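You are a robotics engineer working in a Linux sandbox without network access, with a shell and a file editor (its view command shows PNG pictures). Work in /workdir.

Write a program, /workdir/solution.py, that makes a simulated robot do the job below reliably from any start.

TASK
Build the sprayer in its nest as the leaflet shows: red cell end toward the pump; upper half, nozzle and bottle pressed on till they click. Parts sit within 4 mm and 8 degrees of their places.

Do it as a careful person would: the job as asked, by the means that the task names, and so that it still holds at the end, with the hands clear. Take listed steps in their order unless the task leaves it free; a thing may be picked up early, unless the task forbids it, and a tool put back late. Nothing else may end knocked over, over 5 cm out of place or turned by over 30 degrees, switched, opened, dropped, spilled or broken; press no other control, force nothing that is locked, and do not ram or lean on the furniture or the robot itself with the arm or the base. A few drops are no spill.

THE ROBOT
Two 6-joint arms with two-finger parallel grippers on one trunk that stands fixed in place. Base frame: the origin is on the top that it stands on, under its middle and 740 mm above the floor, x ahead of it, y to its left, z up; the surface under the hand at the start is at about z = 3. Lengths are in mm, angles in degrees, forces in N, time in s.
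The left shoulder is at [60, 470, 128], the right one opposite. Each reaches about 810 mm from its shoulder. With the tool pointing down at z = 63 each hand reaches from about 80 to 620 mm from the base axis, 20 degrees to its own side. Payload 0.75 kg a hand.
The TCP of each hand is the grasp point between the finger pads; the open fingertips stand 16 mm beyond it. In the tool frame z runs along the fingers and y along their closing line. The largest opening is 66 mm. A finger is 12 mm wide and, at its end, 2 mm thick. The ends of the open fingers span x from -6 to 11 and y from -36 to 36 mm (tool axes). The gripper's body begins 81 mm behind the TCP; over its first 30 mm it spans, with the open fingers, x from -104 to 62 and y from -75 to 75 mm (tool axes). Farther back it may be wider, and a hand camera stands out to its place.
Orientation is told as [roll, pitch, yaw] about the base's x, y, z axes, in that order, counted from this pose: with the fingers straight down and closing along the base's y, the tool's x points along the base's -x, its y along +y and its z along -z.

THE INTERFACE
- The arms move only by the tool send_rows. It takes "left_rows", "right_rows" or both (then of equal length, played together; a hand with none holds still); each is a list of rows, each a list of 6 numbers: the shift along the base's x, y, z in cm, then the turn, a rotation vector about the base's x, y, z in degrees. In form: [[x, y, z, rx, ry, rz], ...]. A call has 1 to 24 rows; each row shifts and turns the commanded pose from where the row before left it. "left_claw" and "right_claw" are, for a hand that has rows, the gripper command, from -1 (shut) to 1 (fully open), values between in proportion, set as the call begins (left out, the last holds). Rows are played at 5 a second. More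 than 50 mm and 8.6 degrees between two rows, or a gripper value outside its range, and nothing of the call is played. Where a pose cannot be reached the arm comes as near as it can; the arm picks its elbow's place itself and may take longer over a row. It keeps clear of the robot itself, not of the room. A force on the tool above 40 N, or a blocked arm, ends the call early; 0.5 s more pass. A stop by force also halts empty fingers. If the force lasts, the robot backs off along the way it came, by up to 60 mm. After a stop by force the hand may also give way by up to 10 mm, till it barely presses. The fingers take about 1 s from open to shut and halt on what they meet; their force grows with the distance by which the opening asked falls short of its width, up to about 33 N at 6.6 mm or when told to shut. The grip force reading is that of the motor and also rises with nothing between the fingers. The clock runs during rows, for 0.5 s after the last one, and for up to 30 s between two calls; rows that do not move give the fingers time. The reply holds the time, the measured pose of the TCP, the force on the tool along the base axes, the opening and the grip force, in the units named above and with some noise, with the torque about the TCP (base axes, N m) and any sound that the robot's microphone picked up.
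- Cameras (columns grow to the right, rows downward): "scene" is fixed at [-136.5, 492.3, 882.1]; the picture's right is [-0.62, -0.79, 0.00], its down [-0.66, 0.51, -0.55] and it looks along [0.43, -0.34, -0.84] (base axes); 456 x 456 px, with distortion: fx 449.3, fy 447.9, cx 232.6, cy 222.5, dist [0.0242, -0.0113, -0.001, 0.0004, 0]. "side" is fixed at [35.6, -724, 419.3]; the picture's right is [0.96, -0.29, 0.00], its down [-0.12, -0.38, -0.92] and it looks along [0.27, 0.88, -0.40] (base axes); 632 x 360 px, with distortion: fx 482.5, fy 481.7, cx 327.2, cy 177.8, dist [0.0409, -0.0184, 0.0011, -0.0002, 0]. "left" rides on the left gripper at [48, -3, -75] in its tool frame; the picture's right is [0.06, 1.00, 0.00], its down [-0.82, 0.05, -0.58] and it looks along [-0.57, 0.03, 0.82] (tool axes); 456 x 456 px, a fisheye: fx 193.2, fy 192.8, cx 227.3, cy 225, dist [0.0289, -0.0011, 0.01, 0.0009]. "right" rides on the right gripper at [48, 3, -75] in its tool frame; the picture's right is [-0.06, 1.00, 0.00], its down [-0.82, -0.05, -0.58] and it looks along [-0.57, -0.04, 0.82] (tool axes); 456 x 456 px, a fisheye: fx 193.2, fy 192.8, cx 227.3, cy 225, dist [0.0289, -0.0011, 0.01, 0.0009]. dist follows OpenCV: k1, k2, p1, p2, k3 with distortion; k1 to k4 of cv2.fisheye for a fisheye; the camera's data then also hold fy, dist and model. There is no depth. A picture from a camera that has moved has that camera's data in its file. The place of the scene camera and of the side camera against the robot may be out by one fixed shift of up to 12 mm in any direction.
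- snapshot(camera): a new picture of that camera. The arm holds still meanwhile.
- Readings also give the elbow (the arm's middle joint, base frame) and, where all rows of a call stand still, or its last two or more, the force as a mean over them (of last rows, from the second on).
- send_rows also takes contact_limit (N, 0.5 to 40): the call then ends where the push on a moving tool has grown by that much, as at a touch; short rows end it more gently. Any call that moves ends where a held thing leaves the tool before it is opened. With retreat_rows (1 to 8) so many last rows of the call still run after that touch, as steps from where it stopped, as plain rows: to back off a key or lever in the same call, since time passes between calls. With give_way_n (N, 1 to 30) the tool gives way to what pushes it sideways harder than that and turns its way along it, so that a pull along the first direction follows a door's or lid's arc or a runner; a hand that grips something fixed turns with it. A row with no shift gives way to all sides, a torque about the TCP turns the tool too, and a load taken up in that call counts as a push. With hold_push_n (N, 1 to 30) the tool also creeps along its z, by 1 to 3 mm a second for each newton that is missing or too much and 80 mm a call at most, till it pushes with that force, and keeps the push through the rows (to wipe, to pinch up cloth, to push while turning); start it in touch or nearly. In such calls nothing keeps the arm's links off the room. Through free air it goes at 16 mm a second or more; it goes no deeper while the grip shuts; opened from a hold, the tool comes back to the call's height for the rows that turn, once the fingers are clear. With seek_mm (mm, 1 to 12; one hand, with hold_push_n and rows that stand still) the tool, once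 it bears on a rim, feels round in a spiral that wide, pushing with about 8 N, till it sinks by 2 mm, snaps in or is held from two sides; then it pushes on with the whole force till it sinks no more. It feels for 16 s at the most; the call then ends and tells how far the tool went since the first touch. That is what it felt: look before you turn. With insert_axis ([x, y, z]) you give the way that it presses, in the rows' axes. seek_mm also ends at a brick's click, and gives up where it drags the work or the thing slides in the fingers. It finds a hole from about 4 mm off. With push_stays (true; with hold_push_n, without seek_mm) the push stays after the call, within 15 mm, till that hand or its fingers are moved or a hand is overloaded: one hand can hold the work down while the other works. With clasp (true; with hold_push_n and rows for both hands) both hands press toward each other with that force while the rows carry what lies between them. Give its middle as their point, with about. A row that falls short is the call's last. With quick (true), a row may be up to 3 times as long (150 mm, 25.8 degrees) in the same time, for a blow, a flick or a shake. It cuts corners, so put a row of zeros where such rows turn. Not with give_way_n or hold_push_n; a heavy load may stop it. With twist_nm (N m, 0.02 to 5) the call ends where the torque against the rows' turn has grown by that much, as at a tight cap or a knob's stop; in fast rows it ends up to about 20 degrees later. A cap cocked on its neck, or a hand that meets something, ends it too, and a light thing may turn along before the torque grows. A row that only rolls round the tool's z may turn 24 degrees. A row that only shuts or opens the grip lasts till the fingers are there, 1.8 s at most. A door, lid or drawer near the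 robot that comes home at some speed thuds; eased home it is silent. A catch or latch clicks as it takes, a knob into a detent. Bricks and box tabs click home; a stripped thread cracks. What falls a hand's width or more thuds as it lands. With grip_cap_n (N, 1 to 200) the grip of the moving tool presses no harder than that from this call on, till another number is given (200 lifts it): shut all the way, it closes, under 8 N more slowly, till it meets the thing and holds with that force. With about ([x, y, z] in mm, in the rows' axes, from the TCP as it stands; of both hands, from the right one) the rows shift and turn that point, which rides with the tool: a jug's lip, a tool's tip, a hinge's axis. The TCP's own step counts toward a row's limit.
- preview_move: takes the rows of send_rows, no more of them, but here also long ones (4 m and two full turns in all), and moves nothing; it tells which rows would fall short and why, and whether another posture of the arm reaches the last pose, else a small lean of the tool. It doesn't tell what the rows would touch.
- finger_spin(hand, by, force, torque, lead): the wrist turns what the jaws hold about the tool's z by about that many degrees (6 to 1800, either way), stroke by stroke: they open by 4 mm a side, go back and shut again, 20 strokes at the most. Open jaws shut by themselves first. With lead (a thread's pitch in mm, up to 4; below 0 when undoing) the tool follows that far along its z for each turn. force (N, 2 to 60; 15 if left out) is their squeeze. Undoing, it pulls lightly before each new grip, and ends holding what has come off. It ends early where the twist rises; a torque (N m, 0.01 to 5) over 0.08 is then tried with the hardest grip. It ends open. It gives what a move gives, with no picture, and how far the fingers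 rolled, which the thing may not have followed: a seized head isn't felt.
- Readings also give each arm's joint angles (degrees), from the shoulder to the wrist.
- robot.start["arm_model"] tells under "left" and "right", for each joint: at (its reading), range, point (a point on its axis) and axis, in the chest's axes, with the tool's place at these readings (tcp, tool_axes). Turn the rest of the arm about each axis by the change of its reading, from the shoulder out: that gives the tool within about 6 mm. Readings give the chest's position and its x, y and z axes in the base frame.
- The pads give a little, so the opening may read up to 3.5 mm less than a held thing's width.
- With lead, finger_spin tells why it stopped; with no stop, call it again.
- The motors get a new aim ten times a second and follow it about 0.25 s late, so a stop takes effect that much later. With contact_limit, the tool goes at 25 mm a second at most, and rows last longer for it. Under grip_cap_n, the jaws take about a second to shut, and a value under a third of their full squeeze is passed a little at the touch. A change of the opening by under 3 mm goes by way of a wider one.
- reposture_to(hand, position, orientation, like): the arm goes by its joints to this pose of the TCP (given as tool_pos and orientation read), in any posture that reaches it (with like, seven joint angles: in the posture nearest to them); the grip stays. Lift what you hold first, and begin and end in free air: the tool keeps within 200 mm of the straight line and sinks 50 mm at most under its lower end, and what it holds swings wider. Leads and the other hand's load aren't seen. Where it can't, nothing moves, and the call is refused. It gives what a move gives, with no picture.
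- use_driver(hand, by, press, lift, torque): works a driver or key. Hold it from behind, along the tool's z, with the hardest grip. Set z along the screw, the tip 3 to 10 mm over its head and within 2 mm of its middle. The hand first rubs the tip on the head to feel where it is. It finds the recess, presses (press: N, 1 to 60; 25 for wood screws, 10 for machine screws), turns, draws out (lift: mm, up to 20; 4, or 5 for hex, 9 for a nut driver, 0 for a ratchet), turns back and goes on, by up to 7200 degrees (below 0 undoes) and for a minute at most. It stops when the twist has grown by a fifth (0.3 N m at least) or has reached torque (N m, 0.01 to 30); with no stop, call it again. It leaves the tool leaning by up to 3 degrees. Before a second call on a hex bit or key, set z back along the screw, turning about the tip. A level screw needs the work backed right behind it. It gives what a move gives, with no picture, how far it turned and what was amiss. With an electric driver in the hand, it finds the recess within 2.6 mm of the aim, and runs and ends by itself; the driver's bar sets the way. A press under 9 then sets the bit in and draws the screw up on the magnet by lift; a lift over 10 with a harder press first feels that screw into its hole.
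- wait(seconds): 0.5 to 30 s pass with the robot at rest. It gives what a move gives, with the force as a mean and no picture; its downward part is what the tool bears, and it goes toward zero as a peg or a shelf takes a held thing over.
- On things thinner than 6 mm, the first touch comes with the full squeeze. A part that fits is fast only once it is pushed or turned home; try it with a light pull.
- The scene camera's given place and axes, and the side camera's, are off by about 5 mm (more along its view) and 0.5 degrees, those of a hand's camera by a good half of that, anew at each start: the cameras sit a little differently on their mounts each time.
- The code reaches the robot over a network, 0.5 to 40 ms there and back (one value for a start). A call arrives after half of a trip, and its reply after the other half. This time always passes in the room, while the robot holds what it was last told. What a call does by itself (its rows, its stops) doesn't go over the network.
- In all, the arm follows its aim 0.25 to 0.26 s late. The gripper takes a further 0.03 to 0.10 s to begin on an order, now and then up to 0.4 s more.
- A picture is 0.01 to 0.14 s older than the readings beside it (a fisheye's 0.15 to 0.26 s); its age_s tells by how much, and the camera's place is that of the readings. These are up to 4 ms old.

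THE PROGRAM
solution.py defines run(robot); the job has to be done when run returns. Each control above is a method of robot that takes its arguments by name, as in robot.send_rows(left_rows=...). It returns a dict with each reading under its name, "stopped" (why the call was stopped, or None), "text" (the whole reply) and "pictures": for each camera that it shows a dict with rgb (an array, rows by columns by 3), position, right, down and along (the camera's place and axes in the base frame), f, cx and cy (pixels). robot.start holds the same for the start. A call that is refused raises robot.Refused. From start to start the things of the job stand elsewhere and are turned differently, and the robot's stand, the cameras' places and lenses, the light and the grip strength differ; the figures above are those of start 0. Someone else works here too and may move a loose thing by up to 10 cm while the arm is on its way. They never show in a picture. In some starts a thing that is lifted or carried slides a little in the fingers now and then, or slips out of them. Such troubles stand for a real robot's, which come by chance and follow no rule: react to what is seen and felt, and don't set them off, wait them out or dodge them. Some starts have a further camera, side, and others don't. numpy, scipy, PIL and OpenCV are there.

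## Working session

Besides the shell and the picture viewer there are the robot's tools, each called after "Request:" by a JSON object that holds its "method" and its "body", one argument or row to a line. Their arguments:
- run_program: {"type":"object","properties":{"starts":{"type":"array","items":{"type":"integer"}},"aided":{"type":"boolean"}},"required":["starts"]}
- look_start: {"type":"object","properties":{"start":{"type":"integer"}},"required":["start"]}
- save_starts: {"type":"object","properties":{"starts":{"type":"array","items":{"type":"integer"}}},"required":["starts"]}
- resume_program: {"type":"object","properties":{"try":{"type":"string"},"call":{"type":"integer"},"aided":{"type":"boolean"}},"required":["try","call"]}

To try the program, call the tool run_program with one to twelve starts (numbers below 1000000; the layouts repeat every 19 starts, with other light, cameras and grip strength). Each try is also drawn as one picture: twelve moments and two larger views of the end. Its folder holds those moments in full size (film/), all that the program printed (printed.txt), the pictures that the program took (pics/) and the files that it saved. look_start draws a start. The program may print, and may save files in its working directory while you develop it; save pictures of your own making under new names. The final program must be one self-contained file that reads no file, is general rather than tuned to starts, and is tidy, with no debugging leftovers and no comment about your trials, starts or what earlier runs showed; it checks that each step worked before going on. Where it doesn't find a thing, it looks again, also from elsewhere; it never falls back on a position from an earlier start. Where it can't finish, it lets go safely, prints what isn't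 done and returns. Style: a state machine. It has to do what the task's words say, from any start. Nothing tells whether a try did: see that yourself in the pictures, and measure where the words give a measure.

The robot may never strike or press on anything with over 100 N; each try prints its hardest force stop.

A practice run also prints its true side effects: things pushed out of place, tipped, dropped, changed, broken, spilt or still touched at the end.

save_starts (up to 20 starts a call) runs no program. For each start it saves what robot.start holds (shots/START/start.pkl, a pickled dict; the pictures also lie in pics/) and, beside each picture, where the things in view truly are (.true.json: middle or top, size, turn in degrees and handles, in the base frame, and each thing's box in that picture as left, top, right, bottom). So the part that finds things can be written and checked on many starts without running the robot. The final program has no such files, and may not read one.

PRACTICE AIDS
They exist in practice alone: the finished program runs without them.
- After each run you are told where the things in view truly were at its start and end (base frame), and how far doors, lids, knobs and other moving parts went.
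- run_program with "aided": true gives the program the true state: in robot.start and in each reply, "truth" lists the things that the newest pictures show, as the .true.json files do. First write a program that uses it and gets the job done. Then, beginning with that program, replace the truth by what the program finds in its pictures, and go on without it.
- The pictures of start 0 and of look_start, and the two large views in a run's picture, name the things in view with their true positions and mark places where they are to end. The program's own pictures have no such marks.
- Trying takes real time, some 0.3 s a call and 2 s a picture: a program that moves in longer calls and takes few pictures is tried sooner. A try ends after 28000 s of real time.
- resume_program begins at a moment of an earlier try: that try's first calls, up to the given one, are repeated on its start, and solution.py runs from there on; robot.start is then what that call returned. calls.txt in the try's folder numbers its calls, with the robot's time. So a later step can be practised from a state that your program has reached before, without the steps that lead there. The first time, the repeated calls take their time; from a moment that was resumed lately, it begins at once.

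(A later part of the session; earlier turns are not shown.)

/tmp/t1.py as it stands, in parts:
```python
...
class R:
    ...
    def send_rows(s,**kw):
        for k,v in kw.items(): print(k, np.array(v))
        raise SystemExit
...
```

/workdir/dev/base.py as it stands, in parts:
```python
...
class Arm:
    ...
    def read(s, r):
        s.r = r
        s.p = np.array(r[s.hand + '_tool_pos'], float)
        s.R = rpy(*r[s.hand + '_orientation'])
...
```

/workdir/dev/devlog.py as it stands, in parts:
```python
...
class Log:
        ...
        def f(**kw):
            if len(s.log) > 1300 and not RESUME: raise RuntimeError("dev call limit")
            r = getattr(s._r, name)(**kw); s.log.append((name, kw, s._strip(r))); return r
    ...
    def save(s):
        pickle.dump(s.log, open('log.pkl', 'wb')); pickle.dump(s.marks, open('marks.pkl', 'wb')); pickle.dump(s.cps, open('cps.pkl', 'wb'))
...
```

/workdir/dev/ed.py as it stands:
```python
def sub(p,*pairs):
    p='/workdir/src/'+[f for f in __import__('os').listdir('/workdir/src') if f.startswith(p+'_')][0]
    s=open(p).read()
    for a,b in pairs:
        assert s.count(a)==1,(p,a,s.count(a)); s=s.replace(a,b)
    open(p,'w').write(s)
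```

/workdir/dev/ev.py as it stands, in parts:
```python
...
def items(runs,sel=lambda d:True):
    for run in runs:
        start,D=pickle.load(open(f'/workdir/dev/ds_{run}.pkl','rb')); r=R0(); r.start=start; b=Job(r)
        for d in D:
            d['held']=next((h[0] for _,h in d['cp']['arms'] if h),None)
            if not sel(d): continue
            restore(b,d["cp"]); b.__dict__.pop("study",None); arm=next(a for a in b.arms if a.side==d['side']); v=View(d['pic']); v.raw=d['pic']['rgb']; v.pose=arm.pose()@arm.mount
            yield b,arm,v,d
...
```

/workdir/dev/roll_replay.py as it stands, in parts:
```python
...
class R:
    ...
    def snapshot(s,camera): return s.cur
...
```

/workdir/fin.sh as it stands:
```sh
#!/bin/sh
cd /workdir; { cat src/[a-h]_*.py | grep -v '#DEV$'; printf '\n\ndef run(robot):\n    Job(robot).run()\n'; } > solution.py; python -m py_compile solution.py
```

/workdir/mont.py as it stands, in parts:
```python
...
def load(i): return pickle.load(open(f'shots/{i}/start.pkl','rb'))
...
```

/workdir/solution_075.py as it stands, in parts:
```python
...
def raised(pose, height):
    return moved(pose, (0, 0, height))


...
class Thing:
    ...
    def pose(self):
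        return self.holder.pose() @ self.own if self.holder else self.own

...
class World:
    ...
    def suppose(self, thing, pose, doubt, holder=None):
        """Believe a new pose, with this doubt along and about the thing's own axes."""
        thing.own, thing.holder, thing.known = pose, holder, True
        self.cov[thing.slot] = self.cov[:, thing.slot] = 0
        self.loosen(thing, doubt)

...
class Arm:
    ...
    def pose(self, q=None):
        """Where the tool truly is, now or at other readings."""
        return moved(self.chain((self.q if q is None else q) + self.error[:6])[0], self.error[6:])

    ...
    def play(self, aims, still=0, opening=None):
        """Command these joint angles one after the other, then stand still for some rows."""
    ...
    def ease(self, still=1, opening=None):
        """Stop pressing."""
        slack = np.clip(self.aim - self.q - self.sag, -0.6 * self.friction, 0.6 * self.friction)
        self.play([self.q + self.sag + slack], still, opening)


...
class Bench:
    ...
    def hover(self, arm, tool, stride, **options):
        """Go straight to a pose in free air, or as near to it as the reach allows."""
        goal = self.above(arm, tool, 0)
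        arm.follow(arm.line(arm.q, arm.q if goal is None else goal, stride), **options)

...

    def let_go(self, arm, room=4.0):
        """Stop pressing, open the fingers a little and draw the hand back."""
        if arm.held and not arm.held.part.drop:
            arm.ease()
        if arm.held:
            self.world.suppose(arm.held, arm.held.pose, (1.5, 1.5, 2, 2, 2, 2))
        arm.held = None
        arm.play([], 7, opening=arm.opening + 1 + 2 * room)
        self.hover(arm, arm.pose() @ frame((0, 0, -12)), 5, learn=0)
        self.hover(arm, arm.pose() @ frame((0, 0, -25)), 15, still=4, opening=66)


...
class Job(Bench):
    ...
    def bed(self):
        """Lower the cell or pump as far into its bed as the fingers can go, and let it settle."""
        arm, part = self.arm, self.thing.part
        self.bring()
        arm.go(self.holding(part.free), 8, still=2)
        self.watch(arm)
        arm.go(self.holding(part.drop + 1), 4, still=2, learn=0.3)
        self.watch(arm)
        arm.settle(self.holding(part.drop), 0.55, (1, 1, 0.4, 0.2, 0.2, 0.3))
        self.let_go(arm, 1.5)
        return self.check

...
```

```bash
cd /workdir && cat > dev/opened.py <<'E'
import pickle,sys,glob,numpy as np,re,os
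rows=[]
for d in sorted(glob.glob('/workdir/runs/0[67]*_start*')):
    if not os.path.exists(d+'/log.pkl') or not os.path.exists(d+'/dbg.txt'): continue
    st=[(m.group(1),m.group(2),int(m.group(3))) for m in re.finditer(r'STATE (\w+) (.+?) call (\d+)',open(d+'/dbg.txt').read())]
    L=pickle.load(open(d+'/log.pkl','rb'))
    for (s,t,a),(s2,t2,b) in zip(st,st[1:]):
        if s in('bed','release','park') and b<len(L) and b-3>=0:
            try:
                n,kw,r=L[b-2]
                side='left' if 'left_claw' in kw else 'right' if 'right_claw' in kw else None
                if side is None or side+'_claw' not in L[b][1]: continue
                asked=(kw[side+'_claw']+1)*33
                pr=[L[k][2] for k in range(b-3,b-6,-1) if side+'_opening' in L[k][2]][0]
                rows.append((s,t,d[-12:],b,side[0],pr[side+'_opening'],round(asked,1),r[side+'_opening'],r[side+'_finger_force'],L[b-1][2][side+'_opening'],L[b-1][2][side+'_finger_force'],L[b][2][side+'_opening']))
            except Exception as e: pass
pickle.dump(rows,open('/tmp/opened.pkl','wb'))
import collections
g=collections.defaultdict(list)
for r in rows: g[r[:2]].append(r)
for k,v in g.items():
    a=np.array([r[5:] for r in v],float)
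    print(k,len(v),'held %.1f..%.1f'%(a[:,0].min(),a[:,0].max()),'short after open',np.percentile(a[:,1]-a[:,2],[0,50,90,99,100]).round(1),'after lift',np.percentile(a[:,1]-a[:,4],[0,50,90,99,100]).round(1),'final',a[:,6].min())
for r in rows:
    if r[6]-r[7]>0.6 or r[11]<60: print(r)
E
time python dev/opened.py; sed -n 85,125p src/e*.py
```

```text
('park', 'cell') 39 held 12.7..13.5 short after open [-0.2  0.1  0.9  1.6  1.7] after lift [-0.2  0.   0.2  0.5  0.6] final 65.4
('release', 'lower half') 54 held 13.8..34.9 short after open [-0.5 -0.1  0.2  0.4  0.5] after lift [-0.7 -0.1  0.2  0.4  0.5] final 65.3
('bed', 'cell') 52 held 12.5..13.5 short after open [-0.4  0.1  0.3  0.5  0.6] after lift [-0.4  0.   0.3  0.5  0.5] final 65.2
('bed', 'pump') 51 held 22.7..23.4 short after open [-0.3  0.   0.3  0.4  0.5] after lift [-0.3  0.   0.3  0.4  0.5] final 65.6
('release', 'collar') 54 held 20.4..21.9 short after open [-0.5  0.1  0.3  0.4  0.5] after lift [-0.5  0.1  0.3  0.4  0.5] final 65.3
('park', 'collar') 3 held 20.6..21.5 short after open [-0.2  0.1  0.3  0.3  0.3] after lift [-0.2  0.1  0.3  0.3  0.3] final 65.5
('release', 'muzzle plate') 50 held 4.1..4.8 short after open [-0.7  0.   0.2  0.4  0.4] after lift [-0.7  0.   0.2  0.4  0.4] final 65.5
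('park', 'switch panel') 39 held 4.6..5.3 short after open [-0.6  0.   0.3  0.5  0.5] after lift [-0.6  0.   0.3  0.5  0.5] final 65.3
('release', 'switch panel') 50 held 4.6..5.4 short after open [-0.4  0.1  0.4  0.5  0.5] after lift [-0.4  0.1  0.4  0.5  0.5] final 65.4
('release', 'upper half') 60 held 13.7..34.9 short after open [-0.5  0.   0.3  0.4  0.4] after lift [-0.5  0.   0.3  0.4  0.4] final 65.1
('release', 'nozzle') 48 held 15.9..16.9 short after open [-0.5 -0.1  0.3  0.5  0.5] after lift [-0.5 -0.1  0.3  0.5  0.5] final 65.2
('release', 'bottle') 48 held 34.1..35.0 short after open [-0.5  0.   0.3  0.4  0.4] after lift [-0.5  0.   0.3  0.4  0.4] final 65.3
('park', 'pump') 63 held 22.3..23.4 short after open [-0.5  0.3  1.1  1.3  1.4] after lift [-0.5  0.1  0.3  0.5  0.6] final 65.5
('park', 'upper half') 12 held 33.2..34.7 short after open [-0.3  0.   0.2  0.4  0.4] after lift [-0.3  0.   0.2  0.4  0.4] final 65.3
('park', 'lower half') 13 held 13.9..34.6 short after open [-0.5  0.   0.2  0.3  0.3] after lift [-0.5  0.   0.2  0.3  0.3] final 65.6
('park', 'bottle') 1 held 34.5..34.5 short after open [0. 0. 0. 0. 0.] after lift [0. 0. 0. 0. 0.] final 65.5
('park', 'nozzle') 6 held 16.3..16.7 short after open [-0.2  0.   0.1  0.1  0.1] after lift [-0.1  0.   0.1  0.1  0.1] final 65.1
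('park', 'cell', '064_start201', 32, 'l', 13.2, 22.2, 21.3, 0.1, 22.0, 0.1, 65.4)
('park', 'cell', '064_start209', 30, 'l', 13.2, 22.2, 21.5, 0.0, 22.0, 0.1, 66.1)
('park', 'pump', '064_start209', 279, 'l', 22.8, 31.8, 31.1, 0.1, 32.0, 0.1, 66.0)
('park', 'pump', '064_start209', 310, 'l', 23.1, 32.1, 31.4, 0.1, 31.9, 0.0, 65.9)
('park', 'pump', '064_start209', 339, 'l', 22.9, 31.9, 31.0, 0.0, 31.8, 0.0, 66.0)
('park', 'cell', '066_start201', 36, 'l', 13.3, 22.3, 21.2, 0.0, 22.1, 0.1, 65.5)
('park', 'cell', '066_start219', 39, 'r', 12.8, 21.9, 21.1, 0.1, 21.9, 0.2, 65.6)
('park', 'cell', '071_start232', 42, 'r', 13.2, 22.2, 20.8, 0.1, 22.2, 0.1, 65.6)
('park', 'pump', '071_start237', 251, 'l', 22.9, 31.8, 31.1, 0.0, 31.8, 0.1, 66.0)
('park', 'cell', '071_start238', 34, 'r', 12.7, 21.8, 20.9, 0.1, 21.6, 0.0, 65.6)
('park', 'cell', '071_start239', 34, 'l', 13.3, 22.3, 20.6, 0.0, 22.1, 0.2, 65.8)
('park', 'pump', '071_start241', 188, 'r', 23.1, 32.2, 31.0, 0.0, 32.0, 0.0, 65.9)
('park', 'pump', '071_start241', 218, 'r', 22.8, 31.8, 30.7, 0.1, 31.9, 0.0, 65.9)
('park', 'pump', '072_start245', 208, 'l', 23.1, 32.1, 31.2, 0.1, 31.5, 0.2, 65.7)
('park', 'cell', '072_start247', 49, 'l', 13.2, 22.2, 21.5, 0.0, 21.8, 0.0, 66.1)
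('park', 'pump', '072_start247', 199, 'l', 23.0, 31.9, 31.0, 0.1, 32.0, 0.1, 65.8)
('park', 'pump', '072_start247', 292, 'l', 23.0, 32.0, 30.9, 0.1, 31.8, 0.1, 66.0)
('park', 'pump', '072_start252', 202, 'l', 22.9, 31.9, 31.0, 0.0, 31.8, 0.1, 65.9)
('park', 'pump', '072_start252', 236, 'l', 23.1, 32.1, 30.7, 0.0, 31.9, 0.1, 65.8)
('park', 'pump', '072_start252', 338, 'l', 23.1, 32.1, 30.8, 0.1, 32.2, 0.1, 66.0)
('park', 'pump', '072_start256', 223, 'l', 22.8, 31.8, 30.8, 0.1, 32.3, 0.0, 66.2)
('park', 'pump', '072_start256', 278, 'l', 23.3, 32.2, 31.2, 0.1, 32.3, 0.1, 66.1)
('park', 'cell', '073_start266', 43, 'l', 13.3, 22.3, 20.8, 0.1, 22.2, 0.1, 65.6)
('park', 'pump', '073_start266', 172, 'l', 23.1, 32.1, 30.9, 0.1, 31.9, 0.0, 65.8)
('park', 'pump', '073_start266', 196, 'l', 22.8, 31.8, 31.1, 0.1, 31.9, 0.1, 66.1)
('park', 'pump', '073_start275', 224, 'l', 23.3, 32.3, 31.2, 0.1, 32.1, 0.2, 66.0)
('park', 'pump', '073_start275', 254, 'l', 22.9, 31.9, 31.2, 0.0, 32.0, 0.2, 66.0)
    drop: how far above it is let go; entry: the way it is pushed on; stock: its pose on the tray, in the nest's frame;
    ledge: a shift from its seat to level ground beside its groove, and how much higher it stands there;
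    rest: how it lies on a level surface; axis: the axis that it is round about;
    mark: a test, passed above 1, that tells it and its direction from what has the same outline.
    """

    def __init__(self, name, shape, seat, grips, free, rest, drop=0.0, entry=None, stock=None, ledge=None, axis=None,
                 mark=None):
        self.name, self.shape, self.seat, self.grips, self.free, self.rest = name, shape, seat, grips, free, rest
        self.drop, self.entry, self.stock, self.ledge, self.axis, self.mark = drop, entry, stock, ledge, axis, mark


def lying(height, *turn):
    return frame((0, 0, height), turn or (0, 0, 0))


def rod_grips(width, bite, shift):
    return [Grip((x, 0, 0), width, bite=bite, room=room, cost=abs(x) / shift + (9 - room) / 5)
            for x in (0, shift, -shift) for room in (9, 4)]


HOUSING_IN_NEST = frame((58.2, -0.2, 27.5))
PARTS = {part.name: part for part in [
    Part('lower half', LOWER, frame(), handle_grips(-6.5), 20, lying(20.5, 0, -2.45, 0), mark=ribs),
    Part('cell', CELL, frame((-98.7, 79.6, -5)), rod_grips(13, 3.5, 9), 12, lying(7.2), drop=7.5, axis=0, mark=red_end),
    Part('pump', PUMP, frame((0, 12, 0), (0, 0, -90)), rod_grips(24, 4, 12), 13, lying(12), drop=5.5, axis=0,
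         mark=black_ring),
    Part('collar', COLLAR, frame((-26.9, -57.9, 0)), [Grip((0, 0, 7), 22.6, 90, room=6)], 10, lying(13.2), axis=0,
         stock=frame((-55, -241.7, 20)), ledge=((4.7, 0, 0), 2.6)),
    Part('muzzle plate', MUZZLE, frame((0, -95.4, 0)), [Grip((0, 0, 11), 4.9, bite=4.5, room=7)], 10, lying(17),
         stock=frame((109.8, -277.7, 23.3)), ledge=((0, 4.6, 0), 1.85)),
    Part('switch panel', PANEL, frame((0, 94.8, 0)), [Grip((0, 0, 11), 6, bite=4.5, room=7)], 10, lying(17),
         stock=frame((109.9, -204.3, 23.3)), ledge=((0, 12.7, 0), -2.5)),
    Part('upper half', UPPER, frame(), handle_grips(7), 12, lying(0), mark=smooth_back),
    Part('nozzle', NOZZLE, frame((0, -107.5, 0)),
         [Grip((0, -1, 0), 17.5, 90, bite=1.2, room=7, leans=(-17,), flips=(180,))], 19, lying(8.5),
         entry=np.array([0, 1, 0]), axis=1, stock=frame((48.9, -307.5, 15.3))),
    Part('bottle', BOTTLE, frame((-73, -57.2, 0.3)), [Grip((-5, 0, 0), 36, bite=6)], 23, lying(18),
         entry=np.array([1, 0, 0]), axis=0, stock=frame((-46.1, -302.8, 24.3))),
]}
PRESS_POINTS = [(-38, 38, 13.4), (0, -55, 19.6), (0, 70, 19.6), (-110, 78, 13.4), (-5, 10, 19.6)]
real	0m17.459s
user	0m3.360s
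sys	0m2.007s
```

```bash
cd /workdir && python - <<'E'
import glob
snaps=[l.split() for l in open('runs/075_start300/calls.txt') if 'snapshot' in l]
pics=sorted(f.split('/')[-1] for f in glob.glob('runs/075_start300/pics/*.png') if not f.split('/')[-1].startswith('000'))
print(len(snaps),len(pics))
for s,p in zip(snaps,pics):
    if 120<int(s[0])<165: print(s,p)
E
sed -n 128,155p runs/075_start300/calls.txt; cat dev/devlog.py; sed -n 20,72p src/b*.py
```

```text
89 89
['123', '239.4', 's', 'snapshot'] 149_left.png
['125', '241.0', 's', 'snapshot'] 151_left.png
['136', '252.9', 's', 'snapshot'] 163_left.png
['138', '257.9', 's', 'snapshot'] 165_left.png
['141', '260.7', 's', 'snapshot'] 169_left.png
['143', '262.1', 's', 'snapshot'] 171_left.png
['152', '271.5', 's', 'snapshot'] 180_left.png
['154', '277.3', 's', 'snapshot'] 183_left.png
['156', '280.4', 's', 'snapshot'] 185_left.png
['158', '285.5', 's', 'snapshot'] 187_left.png
['162', '291.2', 's', 'snapshot'] 191_left.png
128 243.9 s send_rows
129 244.8 s send_rows
130 245.7 s send_rows
131 246.6 s send_rows
132 247.5 s send_rows
133 250.0 s send_rows
134 251.1 s send_rows
135 252.8 s send_rows
136 252.9 s snapshot
137 257.9 s send_rows
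138 257.9 s snapshot
139 259.4 s send_rows
140 260.7 s send_rows
141 260.7 s snapshot
142 262.1 s send_rows
143 262.1 s snapshot
144 263.1 s send_rows
145 264.0 s send_rows
146 264.9 s send_rows
147 265.9 s send_rows
148 266.8 s send_rows
149 268.7 s send_rows
150 269.8 s send_rows
151 271.5 s send_rows
152 271.5 s snapshot
153 277.3 s send_rows
154 277.3 s snapshot
155 280.4 s send_rows

import pickle, os, time, glob, sys, traceback
np.set_printoptions(precision=2, suppress=True, linewidth=200)
DBG = [None]
def dbg(*a):
    if DBG[0] is None: print(*a)
    elif DBG[0]: print(*a, file=DBG[0]); DBG[0].flush()
class Log:
    def __init__(s, robot):
        s._r = robot; s.start = robot.start; s.Refused = robot.Refused; s.log = [('start', {}, s._strip(robot.start))]; s.marks = {}; s.cps = {}
    def _strip(s, r):
        r = dict(r); r['pictures'] = {c: dict(p) for c, p in r.get('pictures', {}).items()}; return r
    def __getattr__(s, name):
        def f(**kw):
            if len(s.log) > 1300 and not RESUME: raise RuntimeError("dev call limit")
            r = getattr(s._r, name)(**kw); s.log.append((name, kw, s._strip(r))); return r
        return f
    def note(s, view): s.marks[len(s.log) - 1] = (view.marks, view.pose.copy())
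    def truth(s, name=None):
        T = {}
        for l in s.log:
            for t in (l[2] or {}).get('truth', []): T[t['name']] = t
        return T if name is None else T.get(TRUE[name])
    def rel(s, name):
        x = s.truth(name)
        return '' if not x else ('T %s %s %s %s' % (x['centre'], x['yaw'], x['tilt'], x['foot_top_z'])).replace('.0', '')
    def save(s):
        pickle.dump(s.log, open('log.pkl', 'wb')); pickle.dump(s.marks, open('marks.pkl', 'wb')); pickle.dump(s.cps, open('cps.pkl', 'wb'))
TRUE = {'lower half': 'lower housing half', 'upper half': 'upper housing half', 'cell': 'purple battery cell', 'pump': 'sprayer pump', 'collar': 'flanged bottle collar', 'muzzle plate': 'muzzle plate', 'switch panel': 'black-keyed switch panel', 'nozzle': 'spray nozzle', 'bottle': 'sprayer bottle'}
ARMKEYS = ('q', 'aim', 'sag', 'error', 'mount', 'told_mount', 'opening', 'force', 'hold')
def _enc(b, v):
    if isinstance(v, Thing): return ('T', v.name)
    if isinstance(v, Arm): return ('A', v.side)
    if isinstance(v, list): return ('L', [_enc(b, x) for x in v])
    if isinstance(v, dict): return ('D', [(_enc(b, k), _enc(b, x)) for k, x in v.items()])
    return ('V', v.copy() if isinstance(v, np.ndarray) else v)
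def _dec(b, e):
    k, v = e
    if k == 'T': return next(t for t in b.world.things if t.name == v)
    if k == 'A': return next(a for a in b.arms if a.side == v)
    if k == 'L': return [_dec(b, x) for x in v]
    if k == 'D': return {_dec(b, p): _dec(b, q) for p, q in v}
    return v
def checkpoint(b, tag):
    if not hasattr(b.robot, 'cps'): return
    b.robot.cps[len(b.robot.log) - 1] = dict(tag=tag, cov=b.world.cov.copy(), clicks=b.world.clicks,
        things=[_enc(b, {k: v for k, v in t.__dict__.items() if k not in ('shape', 'part', 'slot')}) for t in b.world.things], closed=b.lower.shape is CLOSED,
        job=_enc(b, {k: v for k, v in b.__dict__.items() if k not in ('robot', 'world', 'arms', 'things', 'take_bearings', 'bed')}),
        arms=[({k: getattr(a, k) for k in ARMKEYS}, a.held and (a.held.name, dict(a.grip.__dict__))) for a in b.arms])
def restore(b, d):
    b.world.cov = d['cov'].copy(); b.world.clicks = d['clicks']; b.__dict__.update(_dec(b, d['job'])); b.rakes = getattr(b, 'rakes', 0)
    for t, e in zip(b.world.things, d['things']): t.__dict__.update(_dec(b, e))
    b.lower.shape = CLOSED if d['closed'] else LOWER
    for a, (v, held) in zip(b.arms, d['arms']):
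        a.__dict__.update(v); a.fingers.shape = finger_shape(a.opening)
        if held: a.held = b.things[held[0]]; a.grip = Grip((0, 0, 0), 1); a.grip.__dict__.update(held[1]); a.grip.point = np.array(a.grip.point); a.hold = inv(a.held.own) if a.hold is None else a.hold
    return getattr(b, d['tag'].replace('tamp', 'nudge'))
def true_pose(name, x):
    c = np.array(x['centre'], float); yaw = x['yaw']
    if 'half' in name: return frame((c[0], c[1], 20.6 if 'lower' in name else 0), (0, 0, yaw + 90)) @ frame((58.5, 0, 0)) @ spin(y=-2.45 if 'lower' in name else 0)
    if name == 'cell': return frame(c, (0, 0, yaw + 90))
    if name == 'pump': return frame(c, (0, 0, yaw)) @ frame((-17, 0, 0))
RESUME = None
def run(robot):
    robot = Log(robot); DBG[0] = open('dbg.txt', 'w'); t0 = time.time(); c0 = time.process_time()
    try:
        state = None
        if RESUME:
            d = glob.glob('/workdir/runs/' + RESUME[0])[0]; now = robot.start; old = pickle.load(open(d + '/log.pkl', 'rb')); robot.start = old[0][2]
            robot.log = old[:RESUME[1] + 1]; job = Job(robot); state = restore(job, pickle.load(open(d + '/cps.pkl', 'rb'))[RESUME[1]])
        else: job = Job(robot)
        if state: job.take_bearings = state
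        (experiment(job) if 'experiment' in globals() else job.run())
    except Exception:
        dbg(traceback.format_exc()); print(traceback.format_exc()[-300:])
    finally:
        dbg('END calls', len(robot.log), 'real', round(time.time() - t0), 'cpu', round(time.process_time() - c0)); robot.save()

def post(x, y, angle):
    """One of the nest's chamfered posts, by the middle of its inner face and the way that it stands off."""
    profile = [(0, 8), (7.1, 8), (7.1, 25.8), (3, 25.8), (0, 22.8)]
    return 'dark', carry(frame((x, y, 0), (0, 0, angle)),
                         [[out, side, z] for out, z in profile for side in (-5.6, 5.6)])


def oval(angles, width, height, power):
    """Points (x, z) on a rounded oval."""
    wave = np.c_[np.cos(angles * RAD), np.sin(angles * RAD)]
    return np.sign(wave) * np.abs(wave) ** (2 / power) * [width, height]


def trough(outer, inner, y0, y1):
    """A thin wall between two (x, z) curves, drawn out along y, as convex strips."""
    return [np.array([[x, y, z] for x, z in np.r_[outer[i:i + 2], inner[i:i + 2]] for y in (y0, y1)])
            for i in range(len(outer) - 1)]


def housing(side, depth, power, profile, *extras):
    """A housing half, below (-1) or above (1) the parting plane: barrel along y, handle toward -x."""
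    angles = np.linspace(0, 180, 11)
    solids = trough(oval(angles, 31, depth, power), oval(angles, 28.5, depth - 2.5, power), -99.8, 99.8)
    angles = np.linspace(0, 180, 7)
    solids += [carry(frame((0, -58.2, 0), (0, 0, 90)), strip)
               for strip in trough(oval(angles, 14, 14, 2), oval(angles, 13, 13, 2), 26, 34.5)]
    outer = np.array([(-30, 88.8), (-85.5, 92.4), (-143.6, 96.4), (-149.4, 95), (-149.8, 31.4), (-145, 20.2),
                      (-136.4, 11.6), (-123.4, 8.1), (-75, 5.1), (-30, 2.2)])
    inner = np.array([(-30, 53), (-61.4, 56.4), (-121, 59.2), (-131.5, 55.5), (-135.2, 39.5), (-131.1, 30.4),
                      (-124, 24), (-110.8, 22), (-75, 20.4), (-30, 18.6)])
    across = unit(outer - inner)
    for i in range(len(outer) - 1):
        solids.append(np.array([[*point, z] for inset, z in profile for k in (i, i + 1)
                                for point in (outer[k] - inset * across[k], inner[k] + inset * across[k])]))
    solids.append(np.array([[x, y, z] for inset, z in profile for x in (-30, inset - 43) for y in (10, 70)]))
    for y, fillet in ((54, -6), (19.2, 7.4)):
        solids.append(np.array([[*point, z] for point in ((-43, y), (-43 - abs(fillet), y), (-43, y + fillet))
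                                for _, z in profile[:2]]))
    return Shape(*[('shell', solid * [1, 1, side]) for solid in solids + list(extras)])


def end_plate(half_thickness):
    rim = oval(np.arange(28) * 360 / 28, 28.1, 16.8, 2.46)
    return 'white', np.array([[x, y, z] for x, z in rim for y in (-half_thickness, half_thickness)])


NEST_AND_TRAY = Shape(*slab(220.4, 240.2, 8), *slab(269.1, 179.3, 6, (20, -245.6, 0)),
                      ('dark', box(-85.6, 8, 64.4, 88, 8, 13.4)), ('dark', box(-66.4, 7.7, 9.3, 15.9, 8, 13.4)),
                      post(90.6, 89.3, 0), post(90.4, -82.1, 0), post(25.8, -86.2, 180),
                      post(-5.9, 2.3, -90), post(-79.9, 98.2, 90), post(-93.2, 59.9, 180))
LOWER = housing(-1, 17.9, 2.5, [(-0.2, 0), (0.1, 1), (5, 13.5)], box(29, 32.6, -11.7, 79.6, 0, 3.4))
UPPER = housing(1, 18.9, 2.74, [(0.2, 0), (0.4, 10.7), (1.5, 12.6)])
```

```bash
cd /workdir && cat > solution.py <<'E'
def run(robot):
    def show(tag, r):
        print(tag, r['left_tool_pos'], r['left_orientation'], 'F', r['left_wrist_force'], 'op', r['left_opening'], 'ff', r['left_finger_force'], r.get('stopped'), [(t['name'][:10], t['centre']) for t in r.get('truth', []) if 'cell' in t['name'] or 'lower' in t['name']])
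        return r
    def go(tag, rows, op=None):
        kw = {} if op is None else {'left_claw': op / 33 - 1}
        return show(tag + ' %s' % op, robot.send_rows(left_rows=rows, **kw))
    def snap():
        r = robot.snapshot(camera='left')
        print('   ', [(t['name'][:10], t['centre']) for t in r.get('truth', []) if 'cell' in t['name'] or 'lower' in t['name']])
    z = [[0.0] * 6]
    r = show('start', robot.start)
    snap()
    op = r['left_opening']
    go('open', z * 7, op + 4)
    snap()
    go('lift', [[0, 0, 0.4, 0, 0, 0]] * 3)
    snap()
    go('still', z * 3)
    go('lift', [[0, 0, 1.25, 0, 0, 0]] * 2 + z * 2)
    snap()
    go('open', z * 6, 66)
    snap()
E
```

```text
(no output)
```

Request:
{"method": "resume_program", "body": {
  "try": "075_start300",
  "call": 148,
  "aided": true
}}

```text
start 300: the program ran to its end; ended at 279 s after 10 calls; force stops 0; side effects: sg shell is still touched; sg cell is still touched; picture: runs/076_start300/film.png
truly, at the start (base frame, mm): lower housing half middle [141.0, 260.0, 8.0], turned -71.0 degrees; sprayer pump middle [200.0, -77.0, 20.0], turned 127.0 degrees; purple battery cell middle [267.0, -357.0, 7.0], turned -45.0 degrees; flanged bottle collar middle [180.0, -211.0, 20.0], turned -90.0 degrees; black-keyed switch panel middle [345.0, -174.0, 23.0], turned 0.0 degrees; muzzle plate middle [345.0, -251.0, 23.0], turned 0.0 degrees; upper housing half middle [504.0, 313.0, 10.0], turned 22.0 degrees; spray nozzle middle [284.0, -277.0, 15.0], turned 0.0 degrees; sprayer bottle middle [189.0, -272.0, 24.0], turned -90.0 degrees; sprayer leaflet middle [519.0, -96.0, 133.0], turned -86.0 degrees
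truly, at the end (base frame, mm): lower housing half middle [231.0, 27.0, 60.0], turned -90.0 degrees; sprayer pump middle [200.0, -77.0, 20.0], turned 127.0 degrees; purple battery cell middle [192.0, 108.0, 60.0], turned -90.0 degrees; flanged bottle collar middle [180.0, -211.0, 20.0], turned -90.0 degrees; black-keyed switch panel middle [345.0, -174.0, 23.0], turned 0.0 degrees; muzzle plate middle [345.0, -251.0, 23.0], turned 0.0 degrees; upper housing half middle [504.0, 313.0, 10.0], turned 22.0 degrees; spray nozzle middle [284.0, -277.0, 15.0], turned 0.0 degrees; sprayer bottle middle [189.0, -272.0, 24.0], turned -90.0 degrees; sprayer leaflet middle [519.0, -96.0, 133.0], turned -86.0 degrees
start [174.9, 105.3, 42.0] [2.8, 8.4, -178.6] F [1.6, -5.9, -1.9] op 12.7 ff 33.3 None [('lower hous', [234.0, 29.0, 19.0]), ('purple bat', [194.0, 110.0, 29.0])]
    [('lower hous', [234.0, 29.0, 19.0]), ('purple bat', [194.0, 110.0, 29.0])]
open 16.7 [174.7, 105.2, 42.4] [3.0, 8.3, -178.4] F [0.7, -1.3, -3.6] op 13.4 ff 0.1 None [('lower hous', [234.0, 29.0, 20.0]), ('purple bat', [194.0, 110.0, 29.0])]
    [('lower hous', [234.0, 29.0, 20.0]), ('purple bat', [194.0, 110.0, 29.0])]
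lift None [173.2, 106.8, 50.2] [2.4, 8.2, -178.9] F [0.2, -0.6, -5.5] op 13.4 ff 0.0 None [('lower hous', [232.0, 30.0, 27.0]), ('purple bat', [192.0, 111.0, 36.0])]
    [('lower hous', [232.0, 30.0, 27.0]), ('purple bat', [192.0, 111.0, 37.0])]
still None [173.1, 106.6, 51.4] [2.5, 8.2, -178.8] F [0.2, -1.4, -4.8] op 13.5 ff 0.1 None [('lower hous', [232.0, 30.0, 29.0]), ('purple bat', [192.0, 111.0, 38.0])]
lift None [173.6, 106.2, 74.6] [2.3, 8.2, -178.8] F [0.7, -0.7, -5.2] op 13.5 ff 0.1 None [('lower hous', [232.0, 29.0, 52.0]), ('purple bat', [192.0, 110.0, 61.0])]
    [('lower hous', [232.0, 29.0, 52.0]), ('purple bat', [192.0, 110.0, 61.0])]
open 66 [173.1, 104.8, 77.3] [2.7, 8.2, -178.8] F [0.0, -2.1, -3.2] op 14.6 ff 0.1 None [('lower hous', [231.0, 27.0, 60.0]), ('purple bat', [192.0, 108.0, 60.0])]
    [('lower hous', [231.0, 27.0, 60.0]), ('purple bat', [192.0, 108.0, 60.0])]
```

```bash
cd /workdir && cat > solution.py <<'E'
def run(robot):
    def show(tag, r):
        print(tag, r['left_tool_pos'], r['left_orientation'], 'F', r['left_wrist_force'], 'op', r['left_opening'], 'ff', r['left_finger_force'], r.get('stopped'))
        return r
    def go(tag, rows, op=None):
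        kw = {} if op is None else {'left_claw': op / 33 - 1}
        return show(tag + ' %s' % op, robot.send_rows(left_rows=rows, **kw))
    def snap():
        r = robot.snapshot(camera='left')
        print('   ', [(t['name'][:10], t['centre'], t['yaw'], t['tilt']) for t in r.get('truth', []) if 'cell' in t['name'] or 'lower' in t['name']])
    z = [[0.0] * 6]
    r = show('start', robot.start)
    wide = r['left_opening'] + 4
    r = go('open', z * 7, wide)
    for k in range(4):
        if r['left_opening'] < wide - 1:
            go('shut', z * 5, 0)
            go('up', [[0, 0, 0.45 if k == 0 else 0.2, 0, 0, 0]] + z * 2)
            snap()
            r = go('open', z * 7, wide)
            snap()
    go('lift', [[0, 0, 0.4, 0, 0, 0]] * 3)
    go('lift', [[0, 0, 1.25, 0, 0, 0]] * 2 + z * 4, 66)
    snap()
E
```

```text
(no output)
```

Request:
{"method": "resume_program", "body": {
  "try": "075_start300",
  "call": 148,
  "aided": true
}}

```text
start 300: the program ran to its end; ended at 276 s after 9 calls; force stops 0; side effects: none; picture: runs/077_start300/film.png
truly, at the start (base frame, mm): lower housing half middle [141.0, 260.0, 8.0], turned -71.0 degrees; sprayer pump middle [200.0, -77.0, 20.0], turned 127.0 degrees; purple battery cell middle [267.0, -357.0, 7.0], turned -45.0 degrees; flanged bottle collar middle [180.0, -211.0, 20.0], turned -90.0 degrees; black-keyed switch panel middle [345.0, -174.0, 23.0], turned 0.0 degrees; muzzle plate middle [345.0, -251.0, 23.0], turned 0.0 degrees; upper housing half middle [504.0, 313.0, 10.0], turned 22.0 degrees; spray nozzle middle [284.0, -277.0, 15.0], turned 0.0 degrees; sprayer bottle middle [189.0, -272.0, 24.0], turned -90.0 degrees; sprayer leaflet middle [519.0, -96.0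, 133.0], turned -86.0 degrees
truly, at the end (base frame, mm): lower housing half middle [233.0, 32.0, 18.0], turned -89.0 degrees; sprayer pump middle [200.0, -77.0, 20.0], turned 127.0 degrees; purple battery cell middle [193.0, 112.0, 23.0], turned -89.0 degrees; flanged bottle collar middle [180.0, -211.0, 20.0], turned -90.0 degrees; black-keyed switch panel middle [345.0, -174.0, 23.0], turned 0.0 degrees; muzzle plate middle [345.0, -251.0, 23.0], turned 0.0 degrees; upper housing half middle [504.0, 313.0, 10.0], turned 22.0 degrees; spray nozzle middle [284.0, -277.0, 15.0], turned 0.0 degrees; sprayer bottle middle [189.0, -272.0, 24.0], turned -90.0 degrees; sprayer leaflet middle [519.0, -96.0, 133.0], turned -86.0 degrees
start [174.9, 105.3, 42.0] [2.8, 8.4, -178.6] F [1.6, -5.9, -1.9] op 12.7 ff 33.3 None
open 16.7 [174.7, 105.2, 42.4] [3.0, 8.3, -178.4] F [0.6, -1.5, -2.3] op 13.3 ff 0.1 None
shut 0 [174.6, 105.4, 42.7] [3.0, 8.3, -178.6] F [0.6, -1.3, 0.0] op 12.5 ff 33.3 None
up None [173.8, 107.3, 44.5] [2.5, 8.2, -178.7] F [0.3, -1.4, -1.7] op 12.5 ff 33.3 None
    [('lower hous', [233.0, 31.0, 18.0], -89.0, 0), ('purple bat', [193.0, 111.0, 31.0], -90.0, 19)]
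open 16.7 [172.7, 105.8, 46.5] [2.9, 8.0, -178.8] F [0.9, -1.0, -4.1] op 16.5 ff 0.0 None
    [('lower hous', [233.0, 32.0, 18.0], -89.0, 0), ('purple bat', [193.0, 112.0, 23.0], -89.0, 36)]
lift None [172.7, 106.7, 56.1] [2.7, 8.0, -178.6] F [0.1, 0.8, -3.5] op 16.5 ff 0.0 None
lift 66 [173.2, 104.9, 81.2] [2.7, 8.1, -178.7] F [-0.5, -1.4, -3.1] op 66.0 ff 0.1 None
    [('lower hous', [233.0, 32.0, 18.0], -89.0, 0), ('purple bat', [193.0, 112.0, 23.0], -89.0, 36)]
```

```bash
cd /workdir && python - <<'E'
exec(open('dev/ed.py').read())
sub('f',('''    def let_go(self, arm, room=4.0):
        """Stop pressing, open the fingers a little and draw the hand back."""
        if arm.held and not arm.held.part.drop:
            arm.ease()
        if arm.held:
            self.world.suppose(arm.held, arm.held.pose, (1.5, 1.5, 2, 2, 2, 2))
        arm.held = None
        arm.play([], 7, opening=arm.opening + 1 + 2 * room)
''','''    def let_go(self, arm, room=4.0, retries=0):
        """Stop pressing, open the fingers a little and draw the hand back.

        Fingertips that open against two walls would lift them; at each retry they shut again and open higher up.
        """
        if arm.held and not arm.held.part.drop:
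            arm.ease()
        if arm.held:
            self.world.suppose(arm.held, arm.held.pose, (1.5, 1.5, 2, 2, 2, 2))
        arm.held, wide = None, arm.opening + 1 + 2 * room
        arm.play([], 7, opening=wide)
        for _ in range(retries):
            if arm.opening < wide - 1:
                dbg('   CAUGHT', arm.opening, wide)  #DEV
                arm.play([], 5, opening=0)
                self.hover(arm, raised(arm.pose(), 2), 5, still=2, learn=0)
                arm.play([], 7, opening=wide)
'''))
sub('g',('self.let_go(arm, 1.5)','self.let_go(arm, room=1.5, retries=4)'))
E
./fin.sh; diff solution.py solution_075.py; cat runs/075_start306/printed.txt; python - <<'E'
import glob
snaps=[l.split() for l in open('/workdir/runs/075_start306/calls.txt') if 'snapshot' in l]
pics=sorted(f.split('/')[-1] for f in glob.glob('/workdir/runs/075_start306/pics/*.png') if not f.split('/')[-1].startswith('000'))
print(len(snaps),len(pics))
print(' '.join('%s:%s'%(s[0],p[:-4]) for s,p in zip(snaps,pics)))
E
```

```text
1356,1360c1356,1357
<     def let_go(self, arm, room=4.0, retries=0):
<         """Stop pressing, open the fingers a little and draw the hand back.
< 
<         Fingertips that open against two walls would lift them; at each retry they shut again and open higher up.
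<         """
---
>     def let_go(self, arm, room=4.0):
>         """Stop pressing, open the fingers a little and draw the hand back."""
1365,1371c1362,1363
<         arm.held, wide = None, arm.opening + 1 + 2 * room
<         arm.play([], 7, opening=wide)
<         for _ in range(retries):
<             if arm.opening < wide - 1:
<                 arm.play([], 5, opening=0)
<                 self.hover(arm, raised(arm.pose(), 2), 5, still=2, learn=0)
<                 arm.play([], 7, opening=wide)
---
>         arm.held = None
>         arm.play([], 7, opening=arm.opening + 1 + 2 * room)
1802c1794
<         self.let_go(arm, room=1.5, retries=4)
---
>         self.let_go(arm, 1.5)
Setback: the cell does not lie in the fingers as it should
Setback: the left arm was stopped: stopped in row 2 (right hand): the held thing left the tool; the commanded pose is now the measured one
Setback: the upper half has not clicked
The sprayer is built.
125 125
2:002_left 4:004_right 7:008_left 10:012_right 13:016_left 16:020_right 18:023_right 21:027_left 24:031_right 26:033_right 29:037_left 31:040_left 33:042_left 35:045_left 44:056_left 47:060_left 60:076_left 62:078_left 70:088_left 72:090_left 75:094_left 77:096_left 91:112_left 98:120_right 100:122_right 102:125_right 110:134_right 117:142_right 120:145_left 121:146_left 123:149_left 125:151_left 128:155_right 131:158_right 133:160_right 140:168_right 143:172_right 146:175_right 148:177_right 161:191_right 163:193_right 165:195_right 167:197_right 175:206_right 177:208_right 180:212_right 193:225_right 202:235_right 207:240_right 209:243_right 211:245_right 219:253_right 221:255_right 224:259_right 235:270_right 250:286_right 255:291_right 257:294_right 259:296_right 261:298_right 273:311_right 275:313_right 289:328_left 291:330_left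 299:338_left 301:341_left 304:344_left 316:356_left 327:368_left 332:373_left 335:376_right 338:380_left 340:382_left 351:393_left 355:397_right 358:401_right 360:403_right 366:409_right 369:412_right 371:414_right 379:422_right 382:425_right 385:428_right 395:439_right 398:442_right 401:445_right 411:455_right 414:458_right 416:460_right 427:472_right 430:475_right 432:477_right 436:481_right 444:490_left 463:509_right 481:528_left 497:545_left 512:560_left 527:576_left 529:578_left 539:588_left 541:591_left 555:605_right 558:608_left 560:610_left 568:619_left 571:622_right 574:625_right 576:627_right 595:647_left 610:662_right 612:664_right 619:671_right 621:673_right 623:675_right 627:680_right 644:697_right 665:719_right 685:739_right 687:741_right 695:749_right 697:751_right 699:753_right 703:758_right 725:780_right
```

View /workdir/runs/075_start306/film.png

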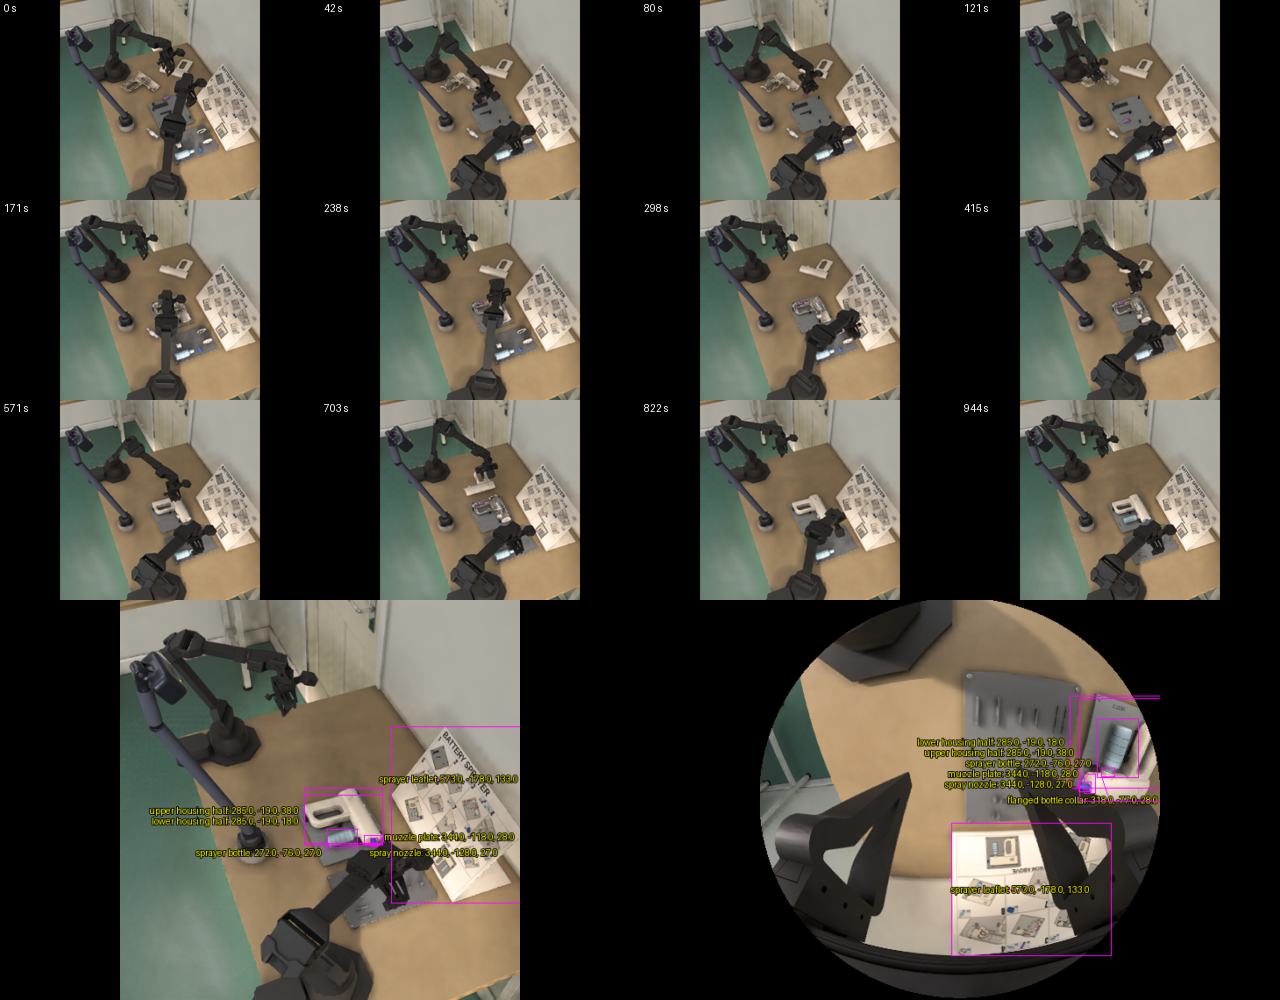

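```bash
cd /workdir && python -c "
from PIL import Image, ImageDraw
import glob
sel=['runs/075_start306/pics/%s.png'%n for n in '168_right 172_right 475_right 477_right 481_right 490_left 605_right 608_left 610_left 619_left 622_right 625_right'.split()]
W=456
n=len(sel)
im=Image.new('RGB',(W*4,W*((n+3)//4)))
for i,f in enumerate(sel):
    p=Image.open(f).convert('RGB'); ImageDraw.Draw(p).text((5,5),f.split('/')[-1],fill='yellow')
    im.paste(p,((i%4)*W,(i//4)*W))
im.save('/tmp/m306.png')
"
```

```text
(no output)
```

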